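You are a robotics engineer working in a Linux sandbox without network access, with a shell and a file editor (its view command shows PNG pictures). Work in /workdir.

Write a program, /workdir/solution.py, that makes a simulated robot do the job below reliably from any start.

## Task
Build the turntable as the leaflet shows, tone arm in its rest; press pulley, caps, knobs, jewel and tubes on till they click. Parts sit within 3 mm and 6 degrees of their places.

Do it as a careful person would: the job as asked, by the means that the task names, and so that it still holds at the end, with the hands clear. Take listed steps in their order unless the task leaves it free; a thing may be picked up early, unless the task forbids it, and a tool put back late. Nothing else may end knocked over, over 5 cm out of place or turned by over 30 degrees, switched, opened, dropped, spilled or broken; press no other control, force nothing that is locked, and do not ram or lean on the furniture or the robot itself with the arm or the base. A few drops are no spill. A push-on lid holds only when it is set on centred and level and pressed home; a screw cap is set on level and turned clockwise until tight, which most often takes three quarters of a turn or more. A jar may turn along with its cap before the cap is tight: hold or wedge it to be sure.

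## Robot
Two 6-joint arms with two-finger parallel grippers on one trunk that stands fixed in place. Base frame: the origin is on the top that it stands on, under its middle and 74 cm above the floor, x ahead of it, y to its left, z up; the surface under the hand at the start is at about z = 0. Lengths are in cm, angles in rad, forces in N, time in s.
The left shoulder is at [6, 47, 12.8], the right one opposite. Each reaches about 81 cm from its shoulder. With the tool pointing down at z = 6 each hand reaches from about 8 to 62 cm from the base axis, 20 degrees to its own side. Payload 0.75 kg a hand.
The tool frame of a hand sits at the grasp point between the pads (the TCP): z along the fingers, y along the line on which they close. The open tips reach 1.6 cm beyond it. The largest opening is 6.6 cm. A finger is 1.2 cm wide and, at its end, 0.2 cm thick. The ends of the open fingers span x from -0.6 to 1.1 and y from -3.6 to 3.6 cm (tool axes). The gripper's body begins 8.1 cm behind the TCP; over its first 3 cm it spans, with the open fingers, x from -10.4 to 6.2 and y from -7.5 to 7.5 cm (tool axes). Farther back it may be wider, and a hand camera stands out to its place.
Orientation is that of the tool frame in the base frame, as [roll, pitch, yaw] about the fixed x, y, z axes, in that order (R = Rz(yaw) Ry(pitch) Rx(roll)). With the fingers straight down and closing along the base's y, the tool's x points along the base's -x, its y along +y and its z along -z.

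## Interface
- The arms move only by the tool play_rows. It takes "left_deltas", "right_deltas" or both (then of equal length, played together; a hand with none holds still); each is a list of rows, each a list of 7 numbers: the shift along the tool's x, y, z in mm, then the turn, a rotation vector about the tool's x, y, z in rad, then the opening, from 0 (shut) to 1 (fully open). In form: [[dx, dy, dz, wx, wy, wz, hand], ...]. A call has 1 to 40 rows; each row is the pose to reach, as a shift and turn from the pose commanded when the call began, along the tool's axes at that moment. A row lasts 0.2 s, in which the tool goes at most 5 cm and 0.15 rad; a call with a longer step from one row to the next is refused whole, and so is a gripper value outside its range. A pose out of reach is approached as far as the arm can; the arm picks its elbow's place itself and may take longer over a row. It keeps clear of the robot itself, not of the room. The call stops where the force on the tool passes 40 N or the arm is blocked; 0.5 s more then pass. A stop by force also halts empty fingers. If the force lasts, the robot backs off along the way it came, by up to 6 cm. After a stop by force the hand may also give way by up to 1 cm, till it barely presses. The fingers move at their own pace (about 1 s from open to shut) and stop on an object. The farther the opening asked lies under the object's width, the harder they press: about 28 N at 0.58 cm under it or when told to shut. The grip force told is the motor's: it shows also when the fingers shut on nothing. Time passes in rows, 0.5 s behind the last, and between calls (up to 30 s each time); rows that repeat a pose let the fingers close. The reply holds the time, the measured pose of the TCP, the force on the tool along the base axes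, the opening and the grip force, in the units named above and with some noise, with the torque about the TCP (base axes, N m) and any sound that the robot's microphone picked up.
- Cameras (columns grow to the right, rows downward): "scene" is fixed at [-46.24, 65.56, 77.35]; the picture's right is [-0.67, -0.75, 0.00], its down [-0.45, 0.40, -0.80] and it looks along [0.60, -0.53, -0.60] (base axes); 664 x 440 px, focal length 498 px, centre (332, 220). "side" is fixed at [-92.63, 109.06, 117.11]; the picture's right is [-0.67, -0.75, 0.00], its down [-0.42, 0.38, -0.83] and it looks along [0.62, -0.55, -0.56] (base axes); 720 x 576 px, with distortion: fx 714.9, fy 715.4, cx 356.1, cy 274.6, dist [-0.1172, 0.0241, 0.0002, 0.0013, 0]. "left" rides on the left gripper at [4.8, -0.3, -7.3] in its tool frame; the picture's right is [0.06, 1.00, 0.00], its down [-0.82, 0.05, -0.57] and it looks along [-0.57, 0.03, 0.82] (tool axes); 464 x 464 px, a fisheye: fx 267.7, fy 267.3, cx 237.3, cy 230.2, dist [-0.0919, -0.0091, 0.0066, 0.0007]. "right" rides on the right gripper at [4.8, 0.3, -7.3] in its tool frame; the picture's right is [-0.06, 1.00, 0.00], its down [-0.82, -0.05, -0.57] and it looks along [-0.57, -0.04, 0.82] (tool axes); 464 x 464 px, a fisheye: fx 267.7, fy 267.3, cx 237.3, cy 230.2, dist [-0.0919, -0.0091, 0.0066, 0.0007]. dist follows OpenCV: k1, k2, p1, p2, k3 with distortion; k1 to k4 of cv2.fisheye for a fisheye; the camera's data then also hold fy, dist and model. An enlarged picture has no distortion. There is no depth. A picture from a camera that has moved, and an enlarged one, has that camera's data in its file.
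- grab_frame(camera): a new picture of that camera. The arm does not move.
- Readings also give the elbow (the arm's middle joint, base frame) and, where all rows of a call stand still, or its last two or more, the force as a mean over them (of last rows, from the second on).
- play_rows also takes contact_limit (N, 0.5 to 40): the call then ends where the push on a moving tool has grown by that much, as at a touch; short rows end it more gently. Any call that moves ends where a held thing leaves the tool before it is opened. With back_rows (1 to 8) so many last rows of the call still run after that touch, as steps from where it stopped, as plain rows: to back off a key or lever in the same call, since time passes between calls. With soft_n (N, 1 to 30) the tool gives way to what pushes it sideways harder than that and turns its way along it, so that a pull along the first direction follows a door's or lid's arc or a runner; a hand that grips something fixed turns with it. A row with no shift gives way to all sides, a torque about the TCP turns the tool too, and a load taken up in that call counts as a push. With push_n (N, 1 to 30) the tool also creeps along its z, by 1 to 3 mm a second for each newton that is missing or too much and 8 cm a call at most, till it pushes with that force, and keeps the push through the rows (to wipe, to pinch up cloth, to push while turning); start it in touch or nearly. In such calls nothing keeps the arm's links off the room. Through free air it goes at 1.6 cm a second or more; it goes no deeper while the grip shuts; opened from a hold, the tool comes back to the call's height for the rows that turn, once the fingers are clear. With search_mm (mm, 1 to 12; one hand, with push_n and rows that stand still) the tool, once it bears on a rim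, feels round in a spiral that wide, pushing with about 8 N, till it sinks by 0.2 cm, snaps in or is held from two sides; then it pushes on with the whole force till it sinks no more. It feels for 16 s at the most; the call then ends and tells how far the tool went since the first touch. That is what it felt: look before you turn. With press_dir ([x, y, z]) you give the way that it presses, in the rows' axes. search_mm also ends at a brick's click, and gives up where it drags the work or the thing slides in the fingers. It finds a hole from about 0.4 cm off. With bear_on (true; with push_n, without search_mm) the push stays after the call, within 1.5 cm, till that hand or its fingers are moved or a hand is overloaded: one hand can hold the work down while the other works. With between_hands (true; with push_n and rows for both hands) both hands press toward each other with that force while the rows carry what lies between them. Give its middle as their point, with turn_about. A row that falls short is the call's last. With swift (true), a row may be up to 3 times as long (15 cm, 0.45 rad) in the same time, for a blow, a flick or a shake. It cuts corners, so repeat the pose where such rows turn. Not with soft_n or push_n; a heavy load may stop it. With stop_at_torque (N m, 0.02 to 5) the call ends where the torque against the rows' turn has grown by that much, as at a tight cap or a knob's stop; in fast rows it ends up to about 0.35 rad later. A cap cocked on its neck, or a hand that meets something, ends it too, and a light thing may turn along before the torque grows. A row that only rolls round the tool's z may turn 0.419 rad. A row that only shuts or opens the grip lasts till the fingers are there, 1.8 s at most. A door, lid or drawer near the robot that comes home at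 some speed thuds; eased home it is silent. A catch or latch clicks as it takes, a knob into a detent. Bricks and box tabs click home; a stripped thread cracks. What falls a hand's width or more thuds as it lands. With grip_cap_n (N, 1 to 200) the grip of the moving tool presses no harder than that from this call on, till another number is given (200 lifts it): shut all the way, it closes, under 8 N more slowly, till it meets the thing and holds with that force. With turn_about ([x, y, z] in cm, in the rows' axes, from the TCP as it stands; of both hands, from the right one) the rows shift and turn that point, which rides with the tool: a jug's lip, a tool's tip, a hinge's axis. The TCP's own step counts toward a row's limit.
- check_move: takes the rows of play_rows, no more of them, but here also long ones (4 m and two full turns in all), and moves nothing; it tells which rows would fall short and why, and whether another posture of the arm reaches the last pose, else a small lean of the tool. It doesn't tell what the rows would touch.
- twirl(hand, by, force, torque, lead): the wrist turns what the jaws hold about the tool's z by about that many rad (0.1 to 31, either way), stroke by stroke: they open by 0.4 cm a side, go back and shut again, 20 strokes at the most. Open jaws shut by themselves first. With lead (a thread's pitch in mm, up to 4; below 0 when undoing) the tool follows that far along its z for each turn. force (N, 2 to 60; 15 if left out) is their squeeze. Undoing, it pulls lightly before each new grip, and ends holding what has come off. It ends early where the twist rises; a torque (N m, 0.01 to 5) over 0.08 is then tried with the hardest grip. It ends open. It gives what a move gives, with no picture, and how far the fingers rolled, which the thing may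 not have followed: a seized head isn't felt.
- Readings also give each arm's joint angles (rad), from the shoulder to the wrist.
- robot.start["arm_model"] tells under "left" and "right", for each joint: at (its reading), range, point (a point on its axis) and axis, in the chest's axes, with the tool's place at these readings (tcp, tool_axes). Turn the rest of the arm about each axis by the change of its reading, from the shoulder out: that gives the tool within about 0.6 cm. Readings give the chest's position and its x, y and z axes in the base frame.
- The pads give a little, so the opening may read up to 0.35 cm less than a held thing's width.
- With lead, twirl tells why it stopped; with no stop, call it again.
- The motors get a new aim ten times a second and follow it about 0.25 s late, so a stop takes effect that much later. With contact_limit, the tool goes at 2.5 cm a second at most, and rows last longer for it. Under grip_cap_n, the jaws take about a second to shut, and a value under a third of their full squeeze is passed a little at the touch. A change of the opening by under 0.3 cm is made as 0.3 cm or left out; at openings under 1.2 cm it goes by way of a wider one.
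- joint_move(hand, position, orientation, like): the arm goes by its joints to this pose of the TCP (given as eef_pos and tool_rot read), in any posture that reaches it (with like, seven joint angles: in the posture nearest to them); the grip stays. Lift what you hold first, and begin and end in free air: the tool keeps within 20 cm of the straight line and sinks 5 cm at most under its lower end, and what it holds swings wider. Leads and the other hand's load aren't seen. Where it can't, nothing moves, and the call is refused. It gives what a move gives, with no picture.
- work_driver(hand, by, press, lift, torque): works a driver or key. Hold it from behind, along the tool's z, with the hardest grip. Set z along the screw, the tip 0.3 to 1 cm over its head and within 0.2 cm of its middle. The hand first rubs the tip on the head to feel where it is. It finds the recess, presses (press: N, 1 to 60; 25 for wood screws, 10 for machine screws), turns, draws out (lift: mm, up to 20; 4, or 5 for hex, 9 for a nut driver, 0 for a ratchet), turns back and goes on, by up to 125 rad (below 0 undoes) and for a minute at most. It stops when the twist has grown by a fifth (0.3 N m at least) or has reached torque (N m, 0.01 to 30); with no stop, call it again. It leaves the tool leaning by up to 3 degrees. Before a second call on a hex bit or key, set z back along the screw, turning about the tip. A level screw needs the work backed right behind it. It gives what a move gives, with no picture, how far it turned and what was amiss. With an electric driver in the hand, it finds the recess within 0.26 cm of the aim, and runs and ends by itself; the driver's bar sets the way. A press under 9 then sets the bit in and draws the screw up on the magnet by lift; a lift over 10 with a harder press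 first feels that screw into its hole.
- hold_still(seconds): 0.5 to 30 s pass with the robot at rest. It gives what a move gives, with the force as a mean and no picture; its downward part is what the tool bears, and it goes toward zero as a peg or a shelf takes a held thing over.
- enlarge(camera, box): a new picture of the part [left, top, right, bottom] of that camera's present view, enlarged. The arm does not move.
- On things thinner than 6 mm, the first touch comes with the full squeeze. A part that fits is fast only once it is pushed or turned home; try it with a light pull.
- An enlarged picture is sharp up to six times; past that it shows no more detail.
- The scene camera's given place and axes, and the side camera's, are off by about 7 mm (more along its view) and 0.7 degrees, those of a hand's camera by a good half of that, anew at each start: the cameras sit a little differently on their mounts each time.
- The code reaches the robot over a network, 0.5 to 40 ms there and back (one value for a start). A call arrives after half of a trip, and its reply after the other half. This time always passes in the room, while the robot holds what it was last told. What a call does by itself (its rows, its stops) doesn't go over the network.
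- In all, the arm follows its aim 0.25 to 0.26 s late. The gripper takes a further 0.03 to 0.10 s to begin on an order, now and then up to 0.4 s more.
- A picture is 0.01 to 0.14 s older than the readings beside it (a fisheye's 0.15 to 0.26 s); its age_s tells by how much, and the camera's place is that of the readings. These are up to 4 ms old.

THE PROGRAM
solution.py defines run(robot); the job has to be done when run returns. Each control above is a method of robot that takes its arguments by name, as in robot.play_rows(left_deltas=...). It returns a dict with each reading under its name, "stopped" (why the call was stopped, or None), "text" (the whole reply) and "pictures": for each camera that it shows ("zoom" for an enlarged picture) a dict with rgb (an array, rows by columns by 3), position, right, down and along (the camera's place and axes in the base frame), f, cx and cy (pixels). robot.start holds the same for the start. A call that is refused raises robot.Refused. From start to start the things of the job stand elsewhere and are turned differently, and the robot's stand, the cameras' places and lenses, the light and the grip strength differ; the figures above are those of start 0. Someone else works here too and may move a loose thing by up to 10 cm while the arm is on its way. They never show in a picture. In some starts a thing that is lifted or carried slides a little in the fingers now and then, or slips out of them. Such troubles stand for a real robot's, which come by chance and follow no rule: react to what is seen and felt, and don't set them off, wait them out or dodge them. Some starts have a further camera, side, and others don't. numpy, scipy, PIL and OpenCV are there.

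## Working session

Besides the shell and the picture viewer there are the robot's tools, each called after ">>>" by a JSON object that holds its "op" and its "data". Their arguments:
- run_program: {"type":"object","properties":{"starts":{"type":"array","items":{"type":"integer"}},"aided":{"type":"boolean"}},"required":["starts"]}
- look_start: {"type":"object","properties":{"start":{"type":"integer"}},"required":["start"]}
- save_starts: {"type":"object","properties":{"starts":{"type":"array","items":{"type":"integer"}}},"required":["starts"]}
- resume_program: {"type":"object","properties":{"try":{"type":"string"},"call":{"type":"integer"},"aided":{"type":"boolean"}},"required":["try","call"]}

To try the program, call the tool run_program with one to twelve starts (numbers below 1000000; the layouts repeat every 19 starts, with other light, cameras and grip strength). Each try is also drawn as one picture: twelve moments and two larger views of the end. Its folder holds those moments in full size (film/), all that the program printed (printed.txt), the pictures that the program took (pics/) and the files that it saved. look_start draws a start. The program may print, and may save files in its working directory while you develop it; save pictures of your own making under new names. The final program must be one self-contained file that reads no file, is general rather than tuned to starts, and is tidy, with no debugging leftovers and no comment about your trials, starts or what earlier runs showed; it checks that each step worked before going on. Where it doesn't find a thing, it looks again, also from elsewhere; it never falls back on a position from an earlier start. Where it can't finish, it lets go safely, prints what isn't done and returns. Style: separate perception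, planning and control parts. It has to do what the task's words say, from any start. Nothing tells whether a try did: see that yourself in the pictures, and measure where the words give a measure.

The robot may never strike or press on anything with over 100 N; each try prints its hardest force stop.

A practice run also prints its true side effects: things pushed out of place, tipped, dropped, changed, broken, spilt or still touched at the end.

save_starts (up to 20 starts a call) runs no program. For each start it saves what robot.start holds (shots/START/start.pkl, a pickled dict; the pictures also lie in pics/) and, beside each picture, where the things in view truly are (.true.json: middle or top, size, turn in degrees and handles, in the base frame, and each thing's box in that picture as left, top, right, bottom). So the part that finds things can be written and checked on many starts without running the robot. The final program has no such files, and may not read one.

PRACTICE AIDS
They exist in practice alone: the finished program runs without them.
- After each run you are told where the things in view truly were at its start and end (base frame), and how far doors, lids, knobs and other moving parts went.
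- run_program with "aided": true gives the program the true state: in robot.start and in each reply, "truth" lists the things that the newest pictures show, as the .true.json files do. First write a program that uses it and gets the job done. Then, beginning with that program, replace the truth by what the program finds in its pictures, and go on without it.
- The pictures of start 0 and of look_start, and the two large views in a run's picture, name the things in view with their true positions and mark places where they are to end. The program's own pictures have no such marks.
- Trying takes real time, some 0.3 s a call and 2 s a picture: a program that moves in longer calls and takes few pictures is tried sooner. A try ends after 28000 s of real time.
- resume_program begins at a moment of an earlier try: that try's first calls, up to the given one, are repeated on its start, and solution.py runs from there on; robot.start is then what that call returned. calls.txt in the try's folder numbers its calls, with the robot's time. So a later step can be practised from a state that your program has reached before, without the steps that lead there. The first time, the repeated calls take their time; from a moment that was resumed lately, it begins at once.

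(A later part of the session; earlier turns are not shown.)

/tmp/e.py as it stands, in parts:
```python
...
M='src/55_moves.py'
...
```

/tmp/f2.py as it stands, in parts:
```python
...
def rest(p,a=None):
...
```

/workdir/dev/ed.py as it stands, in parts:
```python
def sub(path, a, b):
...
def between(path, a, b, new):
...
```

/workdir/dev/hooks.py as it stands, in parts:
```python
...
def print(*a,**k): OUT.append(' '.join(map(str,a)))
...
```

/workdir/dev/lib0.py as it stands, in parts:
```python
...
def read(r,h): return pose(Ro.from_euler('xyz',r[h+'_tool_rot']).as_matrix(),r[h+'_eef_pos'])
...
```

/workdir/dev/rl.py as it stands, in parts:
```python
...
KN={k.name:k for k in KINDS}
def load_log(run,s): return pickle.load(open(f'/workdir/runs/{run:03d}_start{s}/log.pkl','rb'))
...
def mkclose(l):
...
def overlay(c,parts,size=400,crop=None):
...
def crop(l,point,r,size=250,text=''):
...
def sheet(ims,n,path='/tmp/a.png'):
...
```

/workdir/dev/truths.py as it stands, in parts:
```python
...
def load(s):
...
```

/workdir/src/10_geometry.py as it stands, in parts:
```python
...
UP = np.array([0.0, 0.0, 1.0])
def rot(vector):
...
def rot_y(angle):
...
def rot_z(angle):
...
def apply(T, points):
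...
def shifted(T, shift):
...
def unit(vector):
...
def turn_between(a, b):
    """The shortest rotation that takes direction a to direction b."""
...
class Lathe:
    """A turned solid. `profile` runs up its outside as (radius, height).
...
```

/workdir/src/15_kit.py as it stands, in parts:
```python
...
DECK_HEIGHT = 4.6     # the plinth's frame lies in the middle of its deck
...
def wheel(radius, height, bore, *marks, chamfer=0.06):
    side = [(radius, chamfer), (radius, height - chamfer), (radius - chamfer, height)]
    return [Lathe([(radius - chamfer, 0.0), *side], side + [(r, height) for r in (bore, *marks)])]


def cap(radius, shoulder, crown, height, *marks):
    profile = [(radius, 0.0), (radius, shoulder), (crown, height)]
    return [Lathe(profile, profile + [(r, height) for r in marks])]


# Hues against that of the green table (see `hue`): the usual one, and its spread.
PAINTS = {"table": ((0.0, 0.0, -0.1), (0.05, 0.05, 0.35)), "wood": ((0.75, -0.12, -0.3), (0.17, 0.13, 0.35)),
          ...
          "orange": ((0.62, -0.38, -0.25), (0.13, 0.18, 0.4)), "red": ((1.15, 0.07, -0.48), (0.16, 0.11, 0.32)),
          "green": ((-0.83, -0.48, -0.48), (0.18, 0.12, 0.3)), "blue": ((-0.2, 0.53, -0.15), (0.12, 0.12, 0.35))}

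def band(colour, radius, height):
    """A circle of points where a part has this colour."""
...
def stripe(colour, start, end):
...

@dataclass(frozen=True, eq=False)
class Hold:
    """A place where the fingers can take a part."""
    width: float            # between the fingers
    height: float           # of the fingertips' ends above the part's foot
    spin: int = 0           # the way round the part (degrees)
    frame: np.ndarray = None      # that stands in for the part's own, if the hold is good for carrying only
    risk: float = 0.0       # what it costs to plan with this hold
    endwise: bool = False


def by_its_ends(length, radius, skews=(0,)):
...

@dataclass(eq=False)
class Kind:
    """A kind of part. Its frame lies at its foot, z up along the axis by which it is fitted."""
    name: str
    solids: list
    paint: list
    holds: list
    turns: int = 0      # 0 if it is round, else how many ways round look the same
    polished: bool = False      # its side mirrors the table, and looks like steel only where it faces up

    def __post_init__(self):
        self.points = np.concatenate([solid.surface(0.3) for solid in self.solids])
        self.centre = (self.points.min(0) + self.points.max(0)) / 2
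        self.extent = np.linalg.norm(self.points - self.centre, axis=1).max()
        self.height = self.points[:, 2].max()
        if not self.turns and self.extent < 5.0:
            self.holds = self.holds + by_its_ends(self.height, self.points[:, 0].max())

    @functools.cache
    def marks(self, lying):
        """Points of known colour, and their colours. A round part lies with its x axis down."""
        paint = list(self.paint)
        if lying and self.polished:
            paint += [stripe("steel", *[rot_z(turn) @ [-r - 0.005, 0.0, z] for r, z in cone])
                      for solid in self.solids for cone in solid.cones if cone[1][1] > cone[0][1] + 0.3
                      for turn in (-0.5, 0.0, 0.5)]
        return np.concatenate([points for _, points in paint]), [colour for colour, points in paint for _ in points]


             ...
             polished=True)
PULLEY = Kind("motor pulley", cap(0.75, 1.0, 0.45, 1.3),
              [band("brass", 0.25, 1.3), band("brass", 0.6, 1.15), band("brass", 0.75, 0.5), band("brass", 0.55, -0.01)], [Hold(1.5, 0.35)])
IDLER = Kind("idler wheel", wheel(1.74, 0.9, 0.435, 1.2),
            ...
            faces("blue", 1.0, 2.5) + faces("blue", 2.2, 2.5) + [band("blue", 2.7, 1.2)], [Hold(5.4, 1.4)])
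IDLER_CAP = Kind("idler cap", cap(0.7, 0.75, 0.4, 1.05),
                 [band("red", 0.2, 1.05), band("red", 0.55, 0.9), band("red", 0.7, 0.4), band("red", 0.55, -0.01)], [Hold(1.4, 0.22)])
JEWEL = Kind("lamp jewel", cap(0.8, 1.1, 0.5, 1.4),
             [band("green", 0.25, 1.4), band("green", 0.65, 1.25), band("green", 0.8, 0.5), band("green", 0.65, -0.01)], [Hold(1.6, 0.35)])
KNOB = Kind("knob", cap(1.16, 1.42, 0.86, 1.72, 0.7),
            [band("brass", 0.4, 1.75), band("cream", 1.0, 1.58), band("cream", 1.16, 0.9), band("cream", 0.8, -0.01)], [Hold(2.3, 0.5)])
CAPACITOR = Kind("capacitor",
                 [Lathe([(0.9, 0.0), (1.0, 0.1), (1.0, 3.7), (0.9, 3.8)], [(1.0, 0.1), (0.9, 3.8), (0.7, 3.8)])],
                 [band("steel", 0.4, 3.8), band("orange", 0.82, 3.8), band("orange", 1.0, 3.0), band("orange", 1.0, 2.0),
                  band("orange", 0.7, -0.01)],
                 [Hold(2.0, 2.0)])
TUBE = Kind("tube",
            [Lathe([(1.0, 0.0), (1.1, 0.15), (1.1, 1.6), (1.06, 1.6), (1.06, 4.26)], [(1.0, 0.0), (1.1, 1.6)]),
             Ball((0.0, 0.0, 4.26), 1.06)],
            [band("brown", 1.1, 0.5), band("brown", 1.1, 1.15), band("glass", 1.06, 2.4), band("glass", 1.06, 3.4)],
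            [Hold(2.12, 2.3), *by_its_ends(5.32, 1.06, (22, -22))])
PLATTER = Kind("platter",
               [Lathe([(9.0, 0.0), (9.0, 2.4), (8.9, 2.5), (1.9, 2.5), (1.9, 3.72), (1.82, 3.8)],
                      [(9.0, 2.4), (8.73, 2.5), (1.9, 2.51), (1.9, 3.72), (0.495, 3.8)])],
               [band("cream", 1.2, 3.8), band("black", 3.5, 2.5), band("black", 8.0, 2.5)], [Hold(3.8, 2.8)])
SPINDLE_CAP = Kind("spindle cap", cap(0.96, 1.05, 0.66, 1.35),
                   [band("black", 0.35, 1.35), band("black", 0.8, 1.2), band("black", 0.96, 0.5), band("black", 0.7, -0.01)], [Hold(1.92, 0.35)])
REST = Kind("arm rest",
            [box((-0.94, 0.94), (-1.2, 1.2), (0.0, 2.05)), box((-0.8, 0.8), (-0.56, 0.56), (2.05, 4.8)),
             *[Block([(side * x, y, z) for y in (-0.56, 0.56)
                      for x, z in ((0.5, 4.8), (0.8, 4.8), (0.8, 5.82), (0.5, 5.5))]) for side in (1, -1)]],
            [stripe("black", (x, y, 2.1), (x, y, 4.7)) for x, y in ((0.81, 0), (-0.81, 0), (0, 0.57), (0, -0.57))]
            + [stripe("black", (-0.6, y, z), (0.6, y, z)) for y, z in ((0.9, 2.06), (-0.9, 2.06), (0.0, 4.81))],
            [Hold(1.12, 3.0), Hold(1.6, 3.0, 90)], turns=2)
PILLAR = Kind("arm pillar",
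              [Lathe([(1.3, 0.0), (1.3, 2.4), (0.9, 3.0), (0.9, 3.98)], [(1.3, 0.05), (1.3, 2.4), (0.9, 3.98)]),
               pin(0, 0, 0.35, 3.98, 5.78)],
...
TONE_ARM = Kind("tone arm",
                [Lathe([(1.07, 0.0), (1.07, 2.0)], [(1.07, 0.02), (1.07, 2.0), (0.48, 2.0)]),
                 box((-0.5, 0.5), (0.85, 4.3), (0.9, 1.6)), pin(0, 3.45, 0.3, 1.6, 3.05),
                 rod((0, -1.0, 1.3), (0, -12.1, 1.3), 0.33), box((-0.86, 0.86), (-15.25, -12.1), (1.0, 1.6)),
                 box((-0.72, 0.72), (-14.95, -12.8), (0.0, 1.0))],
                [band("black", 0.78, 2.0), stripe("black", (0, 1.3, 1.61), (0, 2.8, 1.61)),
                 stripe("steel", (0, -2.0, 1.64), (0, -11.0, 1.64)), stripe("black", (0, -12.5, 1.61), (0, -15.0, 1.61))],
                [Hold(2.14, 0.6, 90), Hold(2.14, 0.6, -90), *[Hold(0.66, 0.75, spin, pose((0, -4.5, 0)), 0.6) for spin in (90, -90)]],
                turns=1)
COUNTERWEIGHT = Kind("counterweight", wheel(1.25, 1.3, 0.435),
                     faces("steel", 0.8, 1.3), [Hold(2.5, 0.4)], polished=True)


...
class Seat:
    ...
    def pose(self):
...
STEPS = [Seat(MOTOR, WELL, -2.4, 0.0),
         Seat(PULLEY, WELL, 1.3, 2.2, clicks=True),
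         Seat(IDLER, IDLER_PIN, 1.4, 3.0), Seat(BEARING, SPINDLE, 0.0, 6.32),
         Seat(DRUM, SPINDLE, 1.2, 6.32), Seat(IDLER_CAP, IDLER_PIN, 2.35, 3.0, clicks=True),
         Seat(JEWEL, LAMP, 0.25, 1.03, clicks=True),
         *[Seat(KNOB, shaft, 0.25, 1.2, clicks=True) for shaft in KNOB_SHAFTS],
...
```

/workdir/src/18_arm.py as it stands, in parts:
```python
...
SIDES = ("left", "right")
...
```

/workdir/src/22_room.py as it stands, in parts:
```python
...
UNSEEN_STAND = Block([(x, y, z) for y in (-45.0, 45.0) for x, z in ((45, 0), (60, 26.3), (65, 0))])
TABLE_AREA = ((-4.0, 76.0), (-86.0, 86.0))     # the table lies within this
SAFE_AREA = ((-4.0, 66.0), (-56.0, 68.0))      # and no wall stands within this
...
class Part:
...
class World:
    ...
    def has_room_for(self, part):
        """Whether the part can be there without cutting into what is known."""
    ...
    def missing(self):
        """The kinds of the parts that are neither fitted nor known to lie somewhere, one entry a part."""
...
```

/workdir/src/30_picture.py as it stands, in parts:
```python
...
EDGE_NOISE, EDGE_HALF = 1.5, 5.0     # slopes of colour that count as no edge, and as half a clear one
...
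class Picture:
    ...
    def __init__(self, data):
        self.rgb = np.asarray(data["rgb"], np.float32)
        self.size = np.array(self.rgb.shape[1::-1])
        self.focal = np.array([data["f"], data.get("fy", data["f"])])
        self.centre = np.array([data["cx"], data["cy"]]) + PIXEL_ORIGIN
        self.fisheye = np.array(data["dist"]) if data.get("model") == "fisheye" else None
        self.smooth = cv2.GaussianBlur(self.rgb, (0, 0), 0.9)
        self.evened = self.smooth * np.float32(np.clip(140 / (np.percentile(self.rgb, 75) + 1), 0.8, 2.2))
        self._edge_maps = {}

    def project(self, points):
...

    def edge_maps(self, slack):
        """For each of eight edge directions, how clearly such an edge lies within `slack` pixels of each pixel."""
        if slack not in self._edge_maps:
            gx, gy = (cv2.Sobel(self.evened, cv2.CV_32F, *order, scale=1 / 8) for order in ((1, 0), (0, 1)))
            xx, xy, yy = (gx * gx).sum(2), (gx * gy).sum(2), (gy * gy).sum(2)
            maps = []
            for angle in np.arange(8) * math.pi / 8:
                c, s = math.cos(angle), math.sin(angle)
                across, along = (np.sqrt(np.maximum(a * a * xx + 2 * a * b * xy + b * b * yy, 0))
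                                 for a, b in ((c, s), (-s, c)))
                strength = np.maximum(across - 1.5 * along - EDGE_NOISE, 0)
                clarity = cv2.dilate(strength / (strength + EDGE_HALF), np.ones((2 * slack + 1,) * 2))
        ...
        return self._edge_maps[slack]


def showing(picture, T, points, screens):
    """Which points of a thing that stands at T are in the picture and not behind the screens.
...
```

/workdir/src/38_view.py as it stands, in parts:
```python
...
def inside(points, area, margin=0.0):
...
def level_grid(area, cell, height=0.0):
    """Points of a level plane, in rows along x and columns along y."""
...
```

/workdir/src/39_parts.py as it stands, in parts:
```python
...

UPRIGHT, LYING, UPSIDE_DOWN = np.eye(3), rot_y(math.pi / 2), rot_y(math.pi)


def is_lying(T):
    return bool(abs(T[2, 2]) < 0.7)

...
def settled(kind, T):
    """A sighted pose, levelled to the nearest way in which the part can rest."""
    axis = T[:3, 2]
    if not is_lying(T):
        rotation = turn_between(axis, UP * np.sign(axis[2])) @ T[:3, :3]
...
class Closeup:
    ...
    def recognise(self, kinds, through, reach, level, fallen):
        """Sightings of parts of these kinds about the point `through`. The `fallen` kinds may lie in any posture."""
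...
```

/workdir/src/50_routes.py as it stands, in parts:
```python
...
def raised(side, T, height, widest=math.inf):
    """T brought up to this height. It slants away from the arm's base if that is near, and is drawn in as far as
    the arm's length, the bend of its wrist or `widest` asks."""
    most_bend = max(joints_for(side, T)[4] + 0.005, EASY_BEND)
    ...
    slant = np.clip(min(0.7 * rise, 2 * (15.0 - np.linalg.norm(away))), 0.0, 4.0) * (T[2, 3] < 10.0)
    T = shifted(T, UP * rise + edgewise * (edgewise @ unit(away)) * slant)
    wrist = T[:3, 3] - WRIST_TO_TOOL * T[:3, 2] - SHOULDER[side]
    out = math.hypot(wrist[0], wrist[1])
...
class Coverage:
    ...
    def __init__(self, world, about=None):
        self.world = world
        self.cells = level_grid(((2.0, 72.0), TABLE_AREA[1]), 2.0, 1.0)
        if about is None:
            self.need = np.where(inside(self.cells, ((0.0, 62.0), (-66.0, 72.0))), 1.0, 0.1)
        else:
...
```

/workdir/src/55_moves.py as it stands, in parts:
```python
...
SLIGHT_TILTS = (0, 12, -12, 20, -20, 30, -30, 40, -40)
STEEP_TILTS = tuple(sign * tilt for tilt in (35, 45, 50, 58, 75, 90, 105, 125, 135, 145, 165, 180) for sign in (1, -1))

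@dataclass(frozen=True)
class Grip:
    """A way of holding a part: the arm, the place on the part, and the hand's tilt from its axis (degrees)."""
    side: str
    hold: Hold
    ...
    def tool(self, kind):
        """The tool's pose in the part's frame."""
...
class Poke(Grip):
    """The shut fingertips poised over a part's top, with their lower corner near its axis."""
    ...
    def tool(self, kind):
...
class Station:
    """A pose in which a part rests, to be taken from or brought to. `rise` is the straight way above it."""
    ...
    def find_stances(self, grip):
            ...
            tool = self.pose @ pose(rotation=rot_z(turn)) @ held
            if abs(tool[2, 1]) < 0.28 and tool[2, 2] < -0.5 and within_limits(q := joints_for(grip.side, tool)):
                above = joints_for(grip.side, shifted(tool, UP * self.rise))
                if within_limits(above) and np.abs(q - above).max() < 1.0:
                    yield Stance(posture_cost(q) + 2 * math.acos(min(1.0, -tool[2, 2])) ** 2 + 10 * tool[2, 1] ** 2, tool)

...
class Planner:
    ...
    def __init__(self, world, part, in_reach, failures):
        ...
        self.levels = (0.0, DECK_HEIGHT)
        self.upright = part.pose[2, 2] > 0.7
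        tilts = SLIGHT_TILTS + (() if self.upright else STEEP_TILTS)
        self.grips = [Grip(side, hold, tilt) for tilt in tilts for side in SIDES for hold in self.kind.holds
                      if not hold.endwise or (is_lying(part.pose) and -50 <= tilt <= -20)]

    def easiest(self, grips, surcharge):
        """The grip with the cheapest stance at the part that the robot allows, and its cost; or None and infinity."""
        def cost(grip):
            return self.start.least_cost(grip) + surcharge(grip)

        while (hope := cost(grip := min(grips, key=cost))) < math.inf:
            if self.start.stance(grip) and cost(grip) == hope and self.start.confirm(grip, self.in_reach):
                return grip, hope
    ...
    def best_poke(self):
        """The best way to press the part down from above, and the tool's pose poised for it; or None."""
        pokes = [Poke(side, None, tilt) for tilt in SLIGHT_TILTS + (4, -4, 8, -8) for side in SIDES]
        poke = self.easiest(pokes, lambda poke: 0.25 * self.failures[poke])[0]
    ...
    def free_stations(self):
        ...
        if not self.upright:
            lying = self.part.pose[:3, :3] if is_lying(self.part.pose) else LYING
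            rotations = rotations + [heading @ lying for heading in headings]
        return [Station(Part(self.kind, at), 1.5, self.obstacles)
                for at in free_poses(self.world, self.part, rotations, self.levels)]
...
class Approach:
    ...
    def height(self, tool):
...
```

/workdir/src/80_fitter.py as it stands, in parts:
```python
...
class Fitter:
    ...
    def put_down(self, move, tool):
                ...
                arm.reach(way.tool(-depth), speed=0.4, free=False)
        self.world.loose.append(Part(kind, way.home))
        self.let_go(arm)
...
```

```bash
cd /workdir && python3 - <<'EOF'
exec(open('/workdir/dev/rl.py').read())
C=pickle.load(open('runs/035_start12/calls.pkl','rb'))
for n in(505,521,559,619): print(n,[t for t in C[n-1].get('truth',[]) if 'idler cap' in t['name']])
C=pickle.load(open('runs/035_start8/calls.pkl','rb'))
for n in(524,525): print(n,[t for t in C[n-1].get('truth',[]) if 'tone' in t['name']])
ims=[]
def z(s,st,kind,idx=0,r=None):
    L=[l for l in load_log(35,s) if l['step']==st]; M=[l for l in L if l['what']=='move']
    if len(M)>1: m=M[1]; l=[l for l in L if l['what']=='zoom' and l['n']<=m['n']][-1]; c=apply(m['pose'],kind.centre)
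    else: l=[l for l in L if l['what']=='zoom'][idx]; c=l['point']
    ims.append(crop(l,c,r or kind.extent*1.3))
z(1,1,PULLEY);z(4,1,PULLEY);z(8,1,PULLEY);z(4,6,JEWEL);z(1,15,SPINDLE_CAP);z(4,10,CAPACITOR);z(12,9,KNOB);z(4,5,IDLER_CAP);z(8,9,TONE_ARM,-1,11);z(1,16,REST);z(12,16,REST,-1,8);z(4,14,PLATTER,0,16)
sheet(ims,6)
EOF
```

```text
505 [{'name': 'idler cap', 'centre': [16.2, -31.4, 0.6], 'size': [1.4, 1.4, 1.1], 'yaw': -47.0, 'tilt': 0, 'foot_top_z': [0.0, 1.1]}]
521 [{'name': 'idler cap', 'centre': [20.3, -29.2, 0.6], 'size': [1.4, 1.4, 1.1], 'yaw': 178.0, 'tilt': 180, 'foot_top_z': [0.0, 1.1]}]
559 [{'name': 'idler cap', 'centre': [5.9, -17.1, 0.7], 'size': [1.4, 1.4, 1.1], 'yaw': -23.0, 'tilt': 86, 'foot_top_z': [-0.3, 1.7]}]
619 [{'name': 'idler cap', 'centre': [5.8, -16.9, 0.7], 'size': [1.4, 1.4, 1.1], 'yaw': 41.0, 'tilt': 135, 'foot_top_z': [-0.3, 1.6]}]
524 [{'name': 'tone arm', 'centre': [50.3, -39.2, 1.0], 'size': [2.2, 19.5, 3.1], 'yaw': 178.0, 'tilt': 90, 'foot_top_z': [-0.2, 2.3]}]
525 [{'name': 'tone arm', 'centre': [50.3, -39.2, 1.0], 'size': [2.2, 19.5, 3.1], 'yaw': 178.0, 'tilt': 90, 'foot_top_z': [-0.2, 2.3]}]
```

View /tmp/a.png

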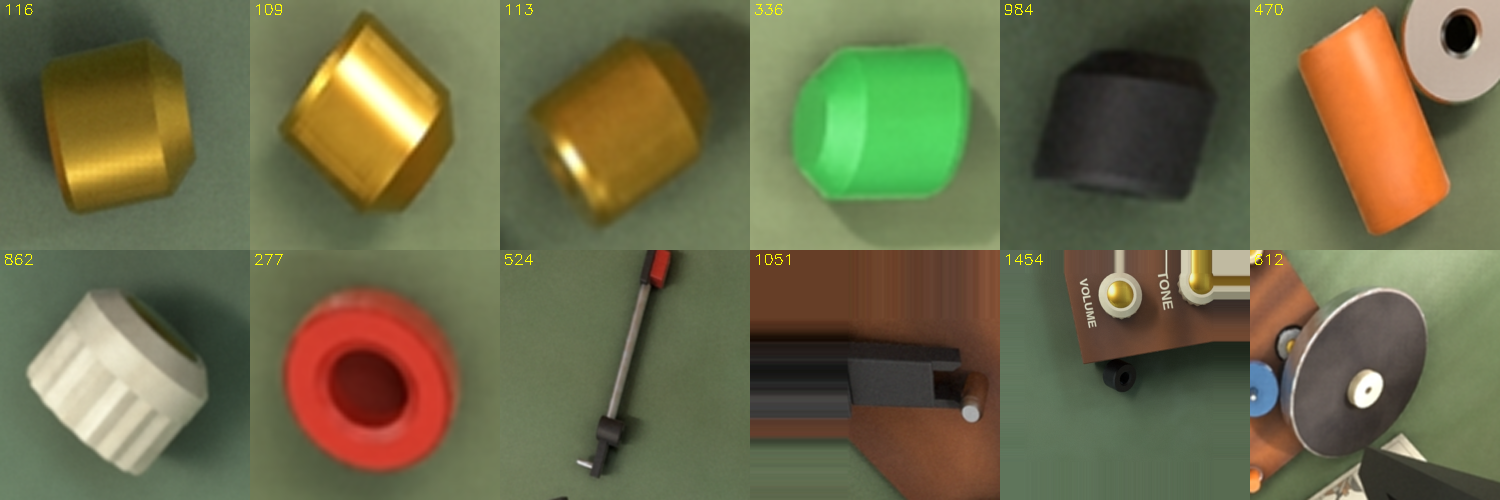

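```bash
cd /workdir && python3 - <<'EOF'
exec(open('dev/ed.py').read())
K='src/15_kit.py'; P='src/39_parts.py'; M='src/55_moves.py'
sub(K,'''side + [(r, height) for r in (bore, *marks)])]''','''side + [(r, z) for r in (bore, *marks) for z in (0.0, height)])]''')
between(K,'def cap(','# Hues against','''def cap(radius, shoulder, crown, height, bore, *marks):
    profile = [(radius, 0.0), (radius, shoulder), (crown, height)]
    return [Lathe(profile, profile + [(bore, 0.0)] + [(r, height) for r in marks])]


''')
sub(K,'''"blue": ((-0.2, 0.53, -0.15), (0.12, 0.12, 0.35))}''','''"blue": ((-0.2, 0.53, -0.15), (0.12, 0.12, 0.35)),
          "hole": ((0.2, 0.0, -1.3), (0.8, 0.6, 0.3))}''')
sub(K,'''@dataclass(frozen=True, eq=False)
class Hold:''','''def underside(colour, radius):
    """Such a circle on a cap's underside, and its dark bore."""
    return [band(colour, radius, -0.01), band("hole", 0.12, -0.01)]


UPRIGHT, LYING, UPSIDE_DOWN = np.eye(3), rot_y(math.pi / 2), rot_y(math.pi)
CAP_RESTS = (UPRIGHT, LYING, rot_y(0.75 * math.pi), UPSIDE_DOWN)


@dataclass(frozen=True, eq=False)
class Hold:''')
sub(K,'''    endwise: bool = False
''','''    endwise: bool = False
    slope: float = 0.28     # the most that the line between the fingers may rise along its length
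''')
sub(K,'''    polished: bool''','''    rests: tuple = (UPRIGHT, LYING)     # the ways up in which it can rest, but for those that look the same
    polished: bool''')
sub(K,'cap(0.75, 1.0, 0.45, 1.3)','cap(0.75, 1.0, 0.45, 1.3, 0.22)'); sub(K,''', band("brass", 0.55, -0.01)], [Hold(1.5, 0.35)])''',''', *underside("brass", 0.55)],
              [Hold(1.5, 0.35)], rests=CAP_RESTS)''')
sub(K,'cap(0.7, 0.75, 0.4, 1.05)','cap(0.7, 0.75, 0.4, 1.05, 0.32)'); sub(K,''', band("red", 0.55, -0.01)], [Hold(1.4, 0.22)])''',''', *underside("red", 0.55)],
                 [Hold(1.4, 0.22)], rests=CAP_RESTS)''')
sub(K,'cap(0.8, 1.1, 0.5, 1.4)','cap(0.8, 1.1, 0.5, 1.4, 0.42)'); sub(K,''', band("green", 0.65, -0.01)], [Hold(1.6, 0.35)])''',''', *underside("green", 0.65)],
             [Hold(1.6, 0.35)], rests=CAP_RESTS)''')
sub(K,'cap(1.16, 1.42, 0.86, 1.72, 0.7)','cap(1.16, 1.42, 0.86, 1.72, 0.33, 0.7)'); sub(K,''', band("cream", 0.8, -0.01)], [Hold(2.3, 0.5)])''',''', *underside("cream", 0.8)],
            [Hold(2.3, 0.5)], rests=CAP_RESTS)''')
sub(K,'cap(0.96, 1.05, 0.66, 1.35)','cap(0.96, 1.05, 0.66, 1.35, 0.39)'); sub(K,''', band("black", 0.7, -0.01)], [Hold(1.92, 0.35)])''',''', *underside("black", 0.7)],
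                   [Hold(1.92, 0.35)], rests=CAP_RESTS)''')
sub(K,'[Hold(2.0, 2.0)])','[Hold(2.0, 2.0)], rests=(UPRIGHT, LYING, UPSIDE_DOWN))')
sub(K,' [Hold(3.8, 2.8)])','\n               [Hold(3.8, 2.8)], rests=(UPRIGHT,))')
sub(K,'turns=2)','turns=2, rests=(UPRIGHT, LYING, LYING @ rot_z(math.pi / 2)))')
sub(K,'[(1.3, 0.05), (1.3, 2.4), (0.9, 3.98)]','[(0.45, 0.0), (1.3, 0.05), (1.3, 2.4), (0.9, 3.98)]')
between(K,'                [band("black", 0.78, 2.0)','COUNTERWEIGHT = ','''                [band("black", 0.78, 2.0), stripe("black", (0, 1.3, 1.61), (0, 2.8, 1.61)),
                 stripe("steel", (0, -2.0, 1.64), (0, -11.0, 1.64)), stripe("black", (0, -12.5, 1.61), (0, -15.0, 1.61)),
                 *[stripe("red", (x, -13.1, z), (x, -14.6, z)) for x, z in ((0.73, 0.45), (-0.73, 0.45), (0.0, -0.01))]],
                [Hold(2.14, 0.6, 90), Hold(2.14, 0.6, -90), *by_its_rod(0, 0.55, 0.28),
                 *[hold for roll in (45, -45, 135, -135) for hold in by_its_rod(roll, 0.38, 0.75)]],
                turns=1, rests=(*[rot_y(math.radians(roll)) for roll in (0, 90, -90, 133, -133)], rot([0.077, 0, 0]) @ UPSIDE_DOWN))
''')
sub(K,'''@dataclass(eq=False)
class Kind:''','''def by_its_rod(roll, depth, slope):
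    """The holds on the tone arm's rod, rolled about it by so many degrees, with the tips so far past its axis."""
    frame = pose((0.0, -4.5, 1.3), rot_y(math.radians(roll))) @ pose(-1.3 * UP)
    return [Hold(0.66, 1.3 - depth, spin, frame, 0.6, slope=slope) for spin in (90, -90)]


@dataclass(eq=False)
class Kind:''')
sub(P,'''UPRIGHT, LYING, UPSIDE_DOWN = np.eye(3), rot_y(math.pi / 2), rot_y(math.pi)


''','')
sub(P,'abs(T[2, 2]) < 0.7)','abs(T[2, 2]) < 0.5)')
between(P,'    axis = T[:3, 2]\n','@dataclass\nclass Sighting','''    rotation = T[:3, :3]
    lowest = math.atan2(-rotation[2, 1], -rotation[2, 0])
    spins = [rot_z(2 * math.pi * k / kind.turns) for k in range(kind.turns)] or [rot_z(lowest)]
    up = max((spin @ rest[2] for spin in spins for rest in kind.rests), key=lambda up: up @ rotation[2])
    rotation = turn_between(rotation @ up, UP) @ rotation
    if not kind.turns and abs(up[2]) < 0.9:
        rotation = rotation @ rot_z(lowest)
    return pose(apply(T, kind.centre) - rotation @ kind.centre, rotation)


def postures(kind, tumbled):
    """The ways a part may lie: as it comes in the kit, or also as it may after a fall."""
    count = max(24, 12 * round(kind.extent / 1.7)) if kind.turns else 24
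    headings = [rot_z(2 * math.pi * k / count) for k in range(count)]
    on_end = headings[:count // kind.turns if kind.turns else 1]
    rests = kind.rests if tumbled else [LYING if kind is TUBE else UPRIGHT]
    return [heading @ rest for rest in rests for heading in (on_end if abs(rest[2, 2]) > 0.9 else headings)]


''')
sub(M,'''abs(tool[2, 1]) < 0.28 and tool[2, 2] < -0.5 and''','''slope < 1.0 and tool[2, 2] < -0.5 and''')
sub(M,'''@ held
            if slope''','''@ held
            slope = abs(tool[2, 1]) / grip.hold.slope
            if slope''')
sub(M,'10 * tool[2, 1] ** 2','0.8 * slope ** 2')
sub(M,'Poke(side, None, tilt)','Poke(side, SHUT, tilt)')
sub(M,'''

@dataclass(frozen=True)
class Grip:''','''SHUT = Hold(0.0, 0.0)


@dataclass(frozen=True)
class Grip:''')
between(M,'        self.upright = part.pose','    def easiest','''        self.upright = part.pose[2, 2] > 0.7
        self.grips = [Grip(side, hold, tilt) for hold in self.kind.holds for tilt in self.tilts(hold) for side in SIDES]

    def tilts(self, hold):
        """The tilts of the hand that are worth trying with a hold."""
        if hold.endwise:
            return (-20, -30, -40, -50) if is_lying(self.part.pose) else ()
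        if hold.slope > 0.5:
            return () if self.upright else (0, 20, -20)
        return SLIGHT_TILTS + (() if self.upright else STEEP_TILTS)

''')
between(M,'            lying = self.part.pose','        return [Station(Part','''            rotations = rotations + [heading @ rest for rest in filter(is_lying, self.kind.rests) for heading in headings]
''')
R='src/50_routes.py'
sub(R,'''    """T brought up to this height. It slants away from the arm's base if that is near, and is drawn in as far as
    the arm's length, the bend of its wrist or `widest` asks."""''','''    """T brought up to this height. It sets out in the plane between the fingers, slants away from the arm's base
    if that is near, and is drawn in as far as the arm's length, the bend of its wrist or `widest` asks."""''')
sub(R,'''    T = shifted(T, UP * rise + edgewise * (edgewise @ unit(away)) * slant)
''','''    sideways = T[:3, 1] * [-1, -1, 0] * T[2, 1] / max(1 - T[2, 1] ** 2, 0.4) * min(rise, 1.5)
    T = shifted(T, UP * rise + sideways + edgewise * (edgewise @ unit(away)) * slant)
''')
sub('src/80_fitter.py','Part(kind, way.home))','Part(kind, settled(kind, way.home)))')
sub('src/22_room.py','TABLE_AREA = ((-4.0,','TABLE_AREA = ((-10.0,')
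sub(R,'level_grid(((2.0, 72.0),','level_grid(((-6.0, 72.0),')
sub(R,'inside(self.cells, ((0.0, 62.0)','inside(self.cells, ((1.0, 62.0)')
Q='src/30_picture.py'
sub(Q,'''        self.rgb = np.asarray(data["rgb"], np.float32)
        self.size = np.array(self.rgb''','''        rgb = np.asarray(data["rgb"], np.float32)
        self.size = np.array(rgb''')
sub(Q,'Blur(self.rgb','Blur(rgb'); sub(Q,'percentile(self.rgb','percentile(rgb'); sub(Q,'        self._edge_maps = {}\n','')
between(Q,'    def edge_maps','def showing(','''    @functools.lru_cache(maxsize=6)
    def edge_maps(self, slack):
        """For each of eight edge directions, how clearly such an edge lies within `slack` pixels of each pixel."""
        gx, gy = (cv2.Sobel(self.evened, cv2.CV_32F, *order, scale=1 / 8) for order in ((1, 0), (0, 1)))
        xx, xy, yy = (gx * gx).sum(2), (gx * gy).sum(2), (gy * gy).sum(2)
        maps = []
        for angle in np.arange(8) * math.pi / 8:
            c, s = math.cos(angle), math.sin(angle)
            across, along = (np.sqrt(np.maximum(a * a * xx + 2 * a * b * xy + b * b * yy, 0)) for a, b in ((c, s), (-s, c)))
            strength = np.maximum(across - 1.5 * along - EDGE_NOISE, 0)
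            clarity = cv2.dilate(strength / (strength + EDGE_HALF), np.ones((2 * slack + 1,) * 2))
            maps.append(cv2.GaussianBlur(clarity, (0, 0), 0.5 + 0.5 * slack))
        return maps


''')
EOF
grep -n "def load_pic" -A6 dev/*.py | head -12; grep -n "\.table\b" src/*.py | cut -c1-170
```

```text
dev/model0.py:20:def load_pic(c):
dev/model0.py-21-    c=dict(c); c['rgb']=cv2.imread(c['file'])[...,::-1] if 'file' in c else cv2.imdecode(c['png'],1)[...,::-1]; return Picture(c)
dev/model0.py-22-def draw(pic,items,s=1,screens=(),pitch=4):
dev/model0.py-23-    im=cv2.resize(pic.rgb[...,::-1].astype(np.uint8),None,fx=s,fy=s,interpolation=cv2.INTER_CUBIC)
dev/model0.py-24-    for k,(solids,T) in enumerate(items):
dev/model0.py-25-        P,_=edges_in(pic,solids,T,screens,pitch=pitch,most=3000)
dev/model0.py-26-        for u in pic.project(apply(T,P)):
src/22_room.py:67:        self.table = SAFE_AREA
src/38_view.py:190:    world.table = tuple((min(low, seen.min(initial=0.0)), max(high, seen.max(initial=0.0)))
src/38_view.py:192:    votes = np.where(bare, -1.0, odd) * inside(grid, ((38.0, world.table[0][1] - 2), world.table[1]))
src/39_parts.py:146:    searched = view.clear & inside(hits, world.table, 2.5) & ~view.covered(others, 4)
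src/50_routes.py:44:        self.side, self.table = side, world.table
src/50_routes.py:50:        (_, back), (right, left) = self.table
src/50_routes.py:190:        return self.need * ~taken.reshape(self.need.shape) * inside(self.cells, self.world.table, 3.0)
```

```bash
cd /workdir && sed -i "s/; return Picture(c)/; p=Picture(c); p.rgb=c['rgb']; return p/" dev/model0.py && cat > dev/fall.py <<'EOF'
# fall.py run starts.. : best sighting in each zoom of the searches after drops, labelled by truth -> /tmp/fall_S.pkl
import sys; A=list(map(int,sys.argv[1:])); sys.argv=sys.argv[:1]
exec(open('/workdir/dev/rl.py').read()); cv2.setNumThreads(1)
def label(C,n,p):
    T=[t for c in C[max(n-12,0):n+1] for t in c.get('truth',[]) if p.kind.name in t['name']]
    T=[t for t in T if math.dist(t['centre'],p.centre)<1.3]
    return 'false' if not T else 'true' if abs(T[-1]['tilt']-np.degrees(np.arccos(p.pose[2,2].clip(-1,1))))<25 else 'posture'
if __name__=='__main__' and A:
  for s in A[1:]:
    C=pickle.load(open(f'/workdir/runs/{A[0]:03d}_start{s}/calls.pkl','rb')); out=[]; per=collections.Counter()
    for l in load_log(A[0],s):
        if l['what']!='zoom' or l['step'] is None or C[l['n']-1]['phase'] not in('search','search_deck'): continue
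        kind=STEPS[l['step']].kind; per[l['step']]+=1
        if per[l['step']]>28: continue
        c,W=mkclose(l)
        if kind not in W.missing(): continue
        tile=abs(l['radius']-5-kind.extent)<1e-6; level=l['point'][2] if tile else 0.0 if l['point'][2]<4 else DECK_HEIGHT
        S=[x for x in c.recognise([kind],l['point'],5.0 if tile else min(l['radius']-1.5,5),level,[kind]) if W.has_room_for(x.part)]
        S.sort(key=lambda x:-x.score)
        if S: out.append((s,l['n'],kind.name,round(level),[(label(C,l['n'],x.part),round(x.part.pose[2,2],1),x.edges,x.colours,x.ground,x.score,x.part.pose) for x in S]))
    pickle.dump(out,open(f'/tmp/fall_{s}.pkl','wb'))
EOF
cat > dev/fallshow.py <<'EOF'
import pickle,glob,collections
D=collections.defaultdict(list)
for f in glob.glob('/tmp/fall_*.pkl'):
    for s,n,k,lv,S in pickle.load(open(f,'rb')):
        b=S[0]; riv=max([x[5] for x in S if x[6][:3,2]@b[6][:3,2]<0.8],default=0)
        if b[0]!='false' or b[5]>0.37: D[b[0],lv>0].append((b[5],f'{s}:{n} {k[:9]} {b[1]:.0f} e{b[2]:.2f} c{b[3]:.2f} g{b[4]:.1f} ={b[5]:.2f}/{riv:.2f}'))
for k,v in sorted(D.items()): print(k,len(v),' | '.join(x[1] for x in sorted(v,reverse=k[0]!='true')[:12]))
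EOF
export OMP_NUM_THREADS=1; time (python3 dev/fall.py 35 1 4 & python3 dev/fall.py 35 8 12; wait); python3 dev/fallshow.py
```

```text
('false', False) 18 4:437 knob 1 e0.69 c0.91 g1.0 =0.81/0.62 | 4:398 knob 1 e0.66 c0.90 g1.0 =0.79/0.63 | 12:784 knob 1 e0.69 c0.92 g0.8 =0.79/0.59 | 8:476 knob -1 e0.62 c0.84 g1.0 =0.74/0.57 | 1:439 knob -1 e0.54 c0.96 g0.9 =0.71/0.50 | 1:413 knob -1 e0.57 c0.88 g0.9 =0.71/0.54 | 1:895 tube -0 e0.56 c0.82 g0.7 =0.65/0.39 | 8:668 tube -0 e0.53 c0.76 g0.8 =0.63/0.36 | 1:868 tube -0 e0.47 c0.80 g0.8 =0.62/0.39 | 4:572 tube -0 e0.47 c0.78 g0.9 =0.62/0.42 | 4:544 tube -0 e0.43 c0.79 g0.9 =0.59/0.39 | 12:1039 tube 0 e0.39 c0.85 g0.9 =0.58/0.40
('false', True) 68 4:368 knob 1 e0.64 c0.88 g0.9 =0.75/0.61 | 8:600 capacitor -1 e0.53 c0.51 g0.9 =0.58/0.47 | 8:418 knob -1 e0.67 c0.34 g0.8 =0.57/0.50 | 8:417 knob -1 e0.61 c0.36 g0.8 =0.55/0.47 | 12:1155 spindle c -1 e0.44 c0.67 g0.7 =0.54/0.41 | 1:498 capacitor -1 e0.38 c0.73 g0.8 =0.53/0.51 | 1:552 capacitor -0 e0.41 c0.60 g0.8 =0.53/0.41 | 8:762 tube 1 e0.43 c0.49 g0.9 =0.52/0.38 | 1:515 capacitor -0 e0.46 c0.50 g0.7 =0.51/0.44 | 1:530 capacitor -0 e0.43 c0.51 g0.7 =0.50/0.43 | 12:1156 spindle c -1 e0.41 c0.58 g0.6 =0.50/0.37 | 8:576 capacitor 0 e0.29 c0.84 g0.9 =0.50/0.46
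('posture', False) 5 12:563 idler cap 1 e0.33 c0.70 g0.9 =0.51/0.50 | 12:553 idler cap 1 e0.33 c0.70 g0.9 =0.51/0.51 | 12:596 idler cap 1 e0.31 c0.71 g0.9 =0.49/0.46 | 1:113 motor pul 1 e0.23 c0.79 g0.9 =0.43/0.42 | 8:113 motor pul 1 e0.20 c0.86 g0.9 =0.42/0.40
('posture', True) 2 8:318 lamp jewe -0 e0.12 c0.48 g0.4 =0.23/0.07 | 1:1122 tone arm 0 e0.18 c0.01 g0.4 =0.10/0.00
('true', False) 43 12:1115 spindle c -1 e0.18 c0.64 g0.5 =0.32/0.27 | 12:1112 spindle c -1 e0.27 c0.44 g0.7 =0.38/0.36 | 12:1167 spindle c -1 e0.28 c0.59 g0.7 =0.42/0.38 | 1:116 motor pul 0 e0.35 c0.58 g0.9 =0.49/0.40 | 4:109 motor pul 0 e0.31 c0.74 g0.9 =0.50/0.48 | 12:575 idler cap 0 e0.35 c0.65 g0.8 =0.50/0.48 | 1:984 spindle c 0 e0.39 c0.63 g0.9 =0.54/0.43 | 12:1467 arm pilla 0 e0.35 c0.84 g0.9 =0.55/0.34 | 4:226 drive dru 1 e0.37 c0.93 g0.9 =0.58/0.27 | 4:336 lamp jewe 0 e0.40 c0.87 g0.9 =0.59/0.44 | 12:274 drive dru 1 e0.41 c0.90 g0.9 =0.61/0.27 | 12:748 lamp jewe 1 e0.58 c0.61 g0.7 =0.61/0.52
('true', True) 9 1:1049 arm rest -0 e0.32 c0.58 g0.7 =0.44/0.35 | 1:1123 tone arm 1 e0.36 c0.88 g0.4 =0.48/0.41 | 1:1119 tone arm 1 e0.41 c0.91 g0.4 =0.53/0.40 | 1:1046 arm rest -0 e0.38 c0.80 g0.8 =0.54/0.31 | 1:1120 tone arm 1 e0.52 c0.92 g0.4 =0.59/0.40 | 8:317 lamp jewe 1 e0.59 c0.62 g0.6 =0.61/0.41 | 1:353 lamp jewe 1 e0.67 c0.51 g0.6 =0.61/0.38 | 1:354 lamp jewe 1 e0.70 c0.55 g0.6 =0.64/0.53 | 1:338 lamp jewe 1 e0.64 c0.67 g0.6 =0.64/0.47
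real	1m23.900s
user	2m25.198s
sys	0m1.829s
```

```bash
cd /workdir && cat > dev/fallpic.py <<'EOF'
import sys; A=sys.argv[1:]; sys.argv=sys.argv[:1]
exec(open('/workdir/dev/rl.py').read())
ims=[]; Ls={}
for a in A[1:]:
    s,n=map(int,a.split(':'))
    if s not in Ls: Ls[s]=load_log(int(A[0]),s)
    l=[l for l in Ls[s] if l['n']==n and l['what']=='zoom'][0]; c,W=mkclose(l); e=[e for e in pickle.load(open(f'/tmp/fall_{s}.pkl','rb')) if e[1]==n][0]; k=KN[e[2]]
    b=([x for x in e[4] if x[0]=='true']+e[4])[0]; im=overlay(c,[Part(k,b[6])],300,k.extent*1.25); cv2.putText(im,f'{a} {b[0]} {b[2]:.2f}',(3,14),0,0.5,(0,255,255),1); ims.append(im)
sheet(ims,5)
EOF
python3 dev/fallpic.py 35 12:563 1:113 8:113 4:109 1:984 4:336 12:1112 4:226 8:600 8:418 12:1155 1:552 8:762 8:576 1:1120
```

```text
(no output)
```

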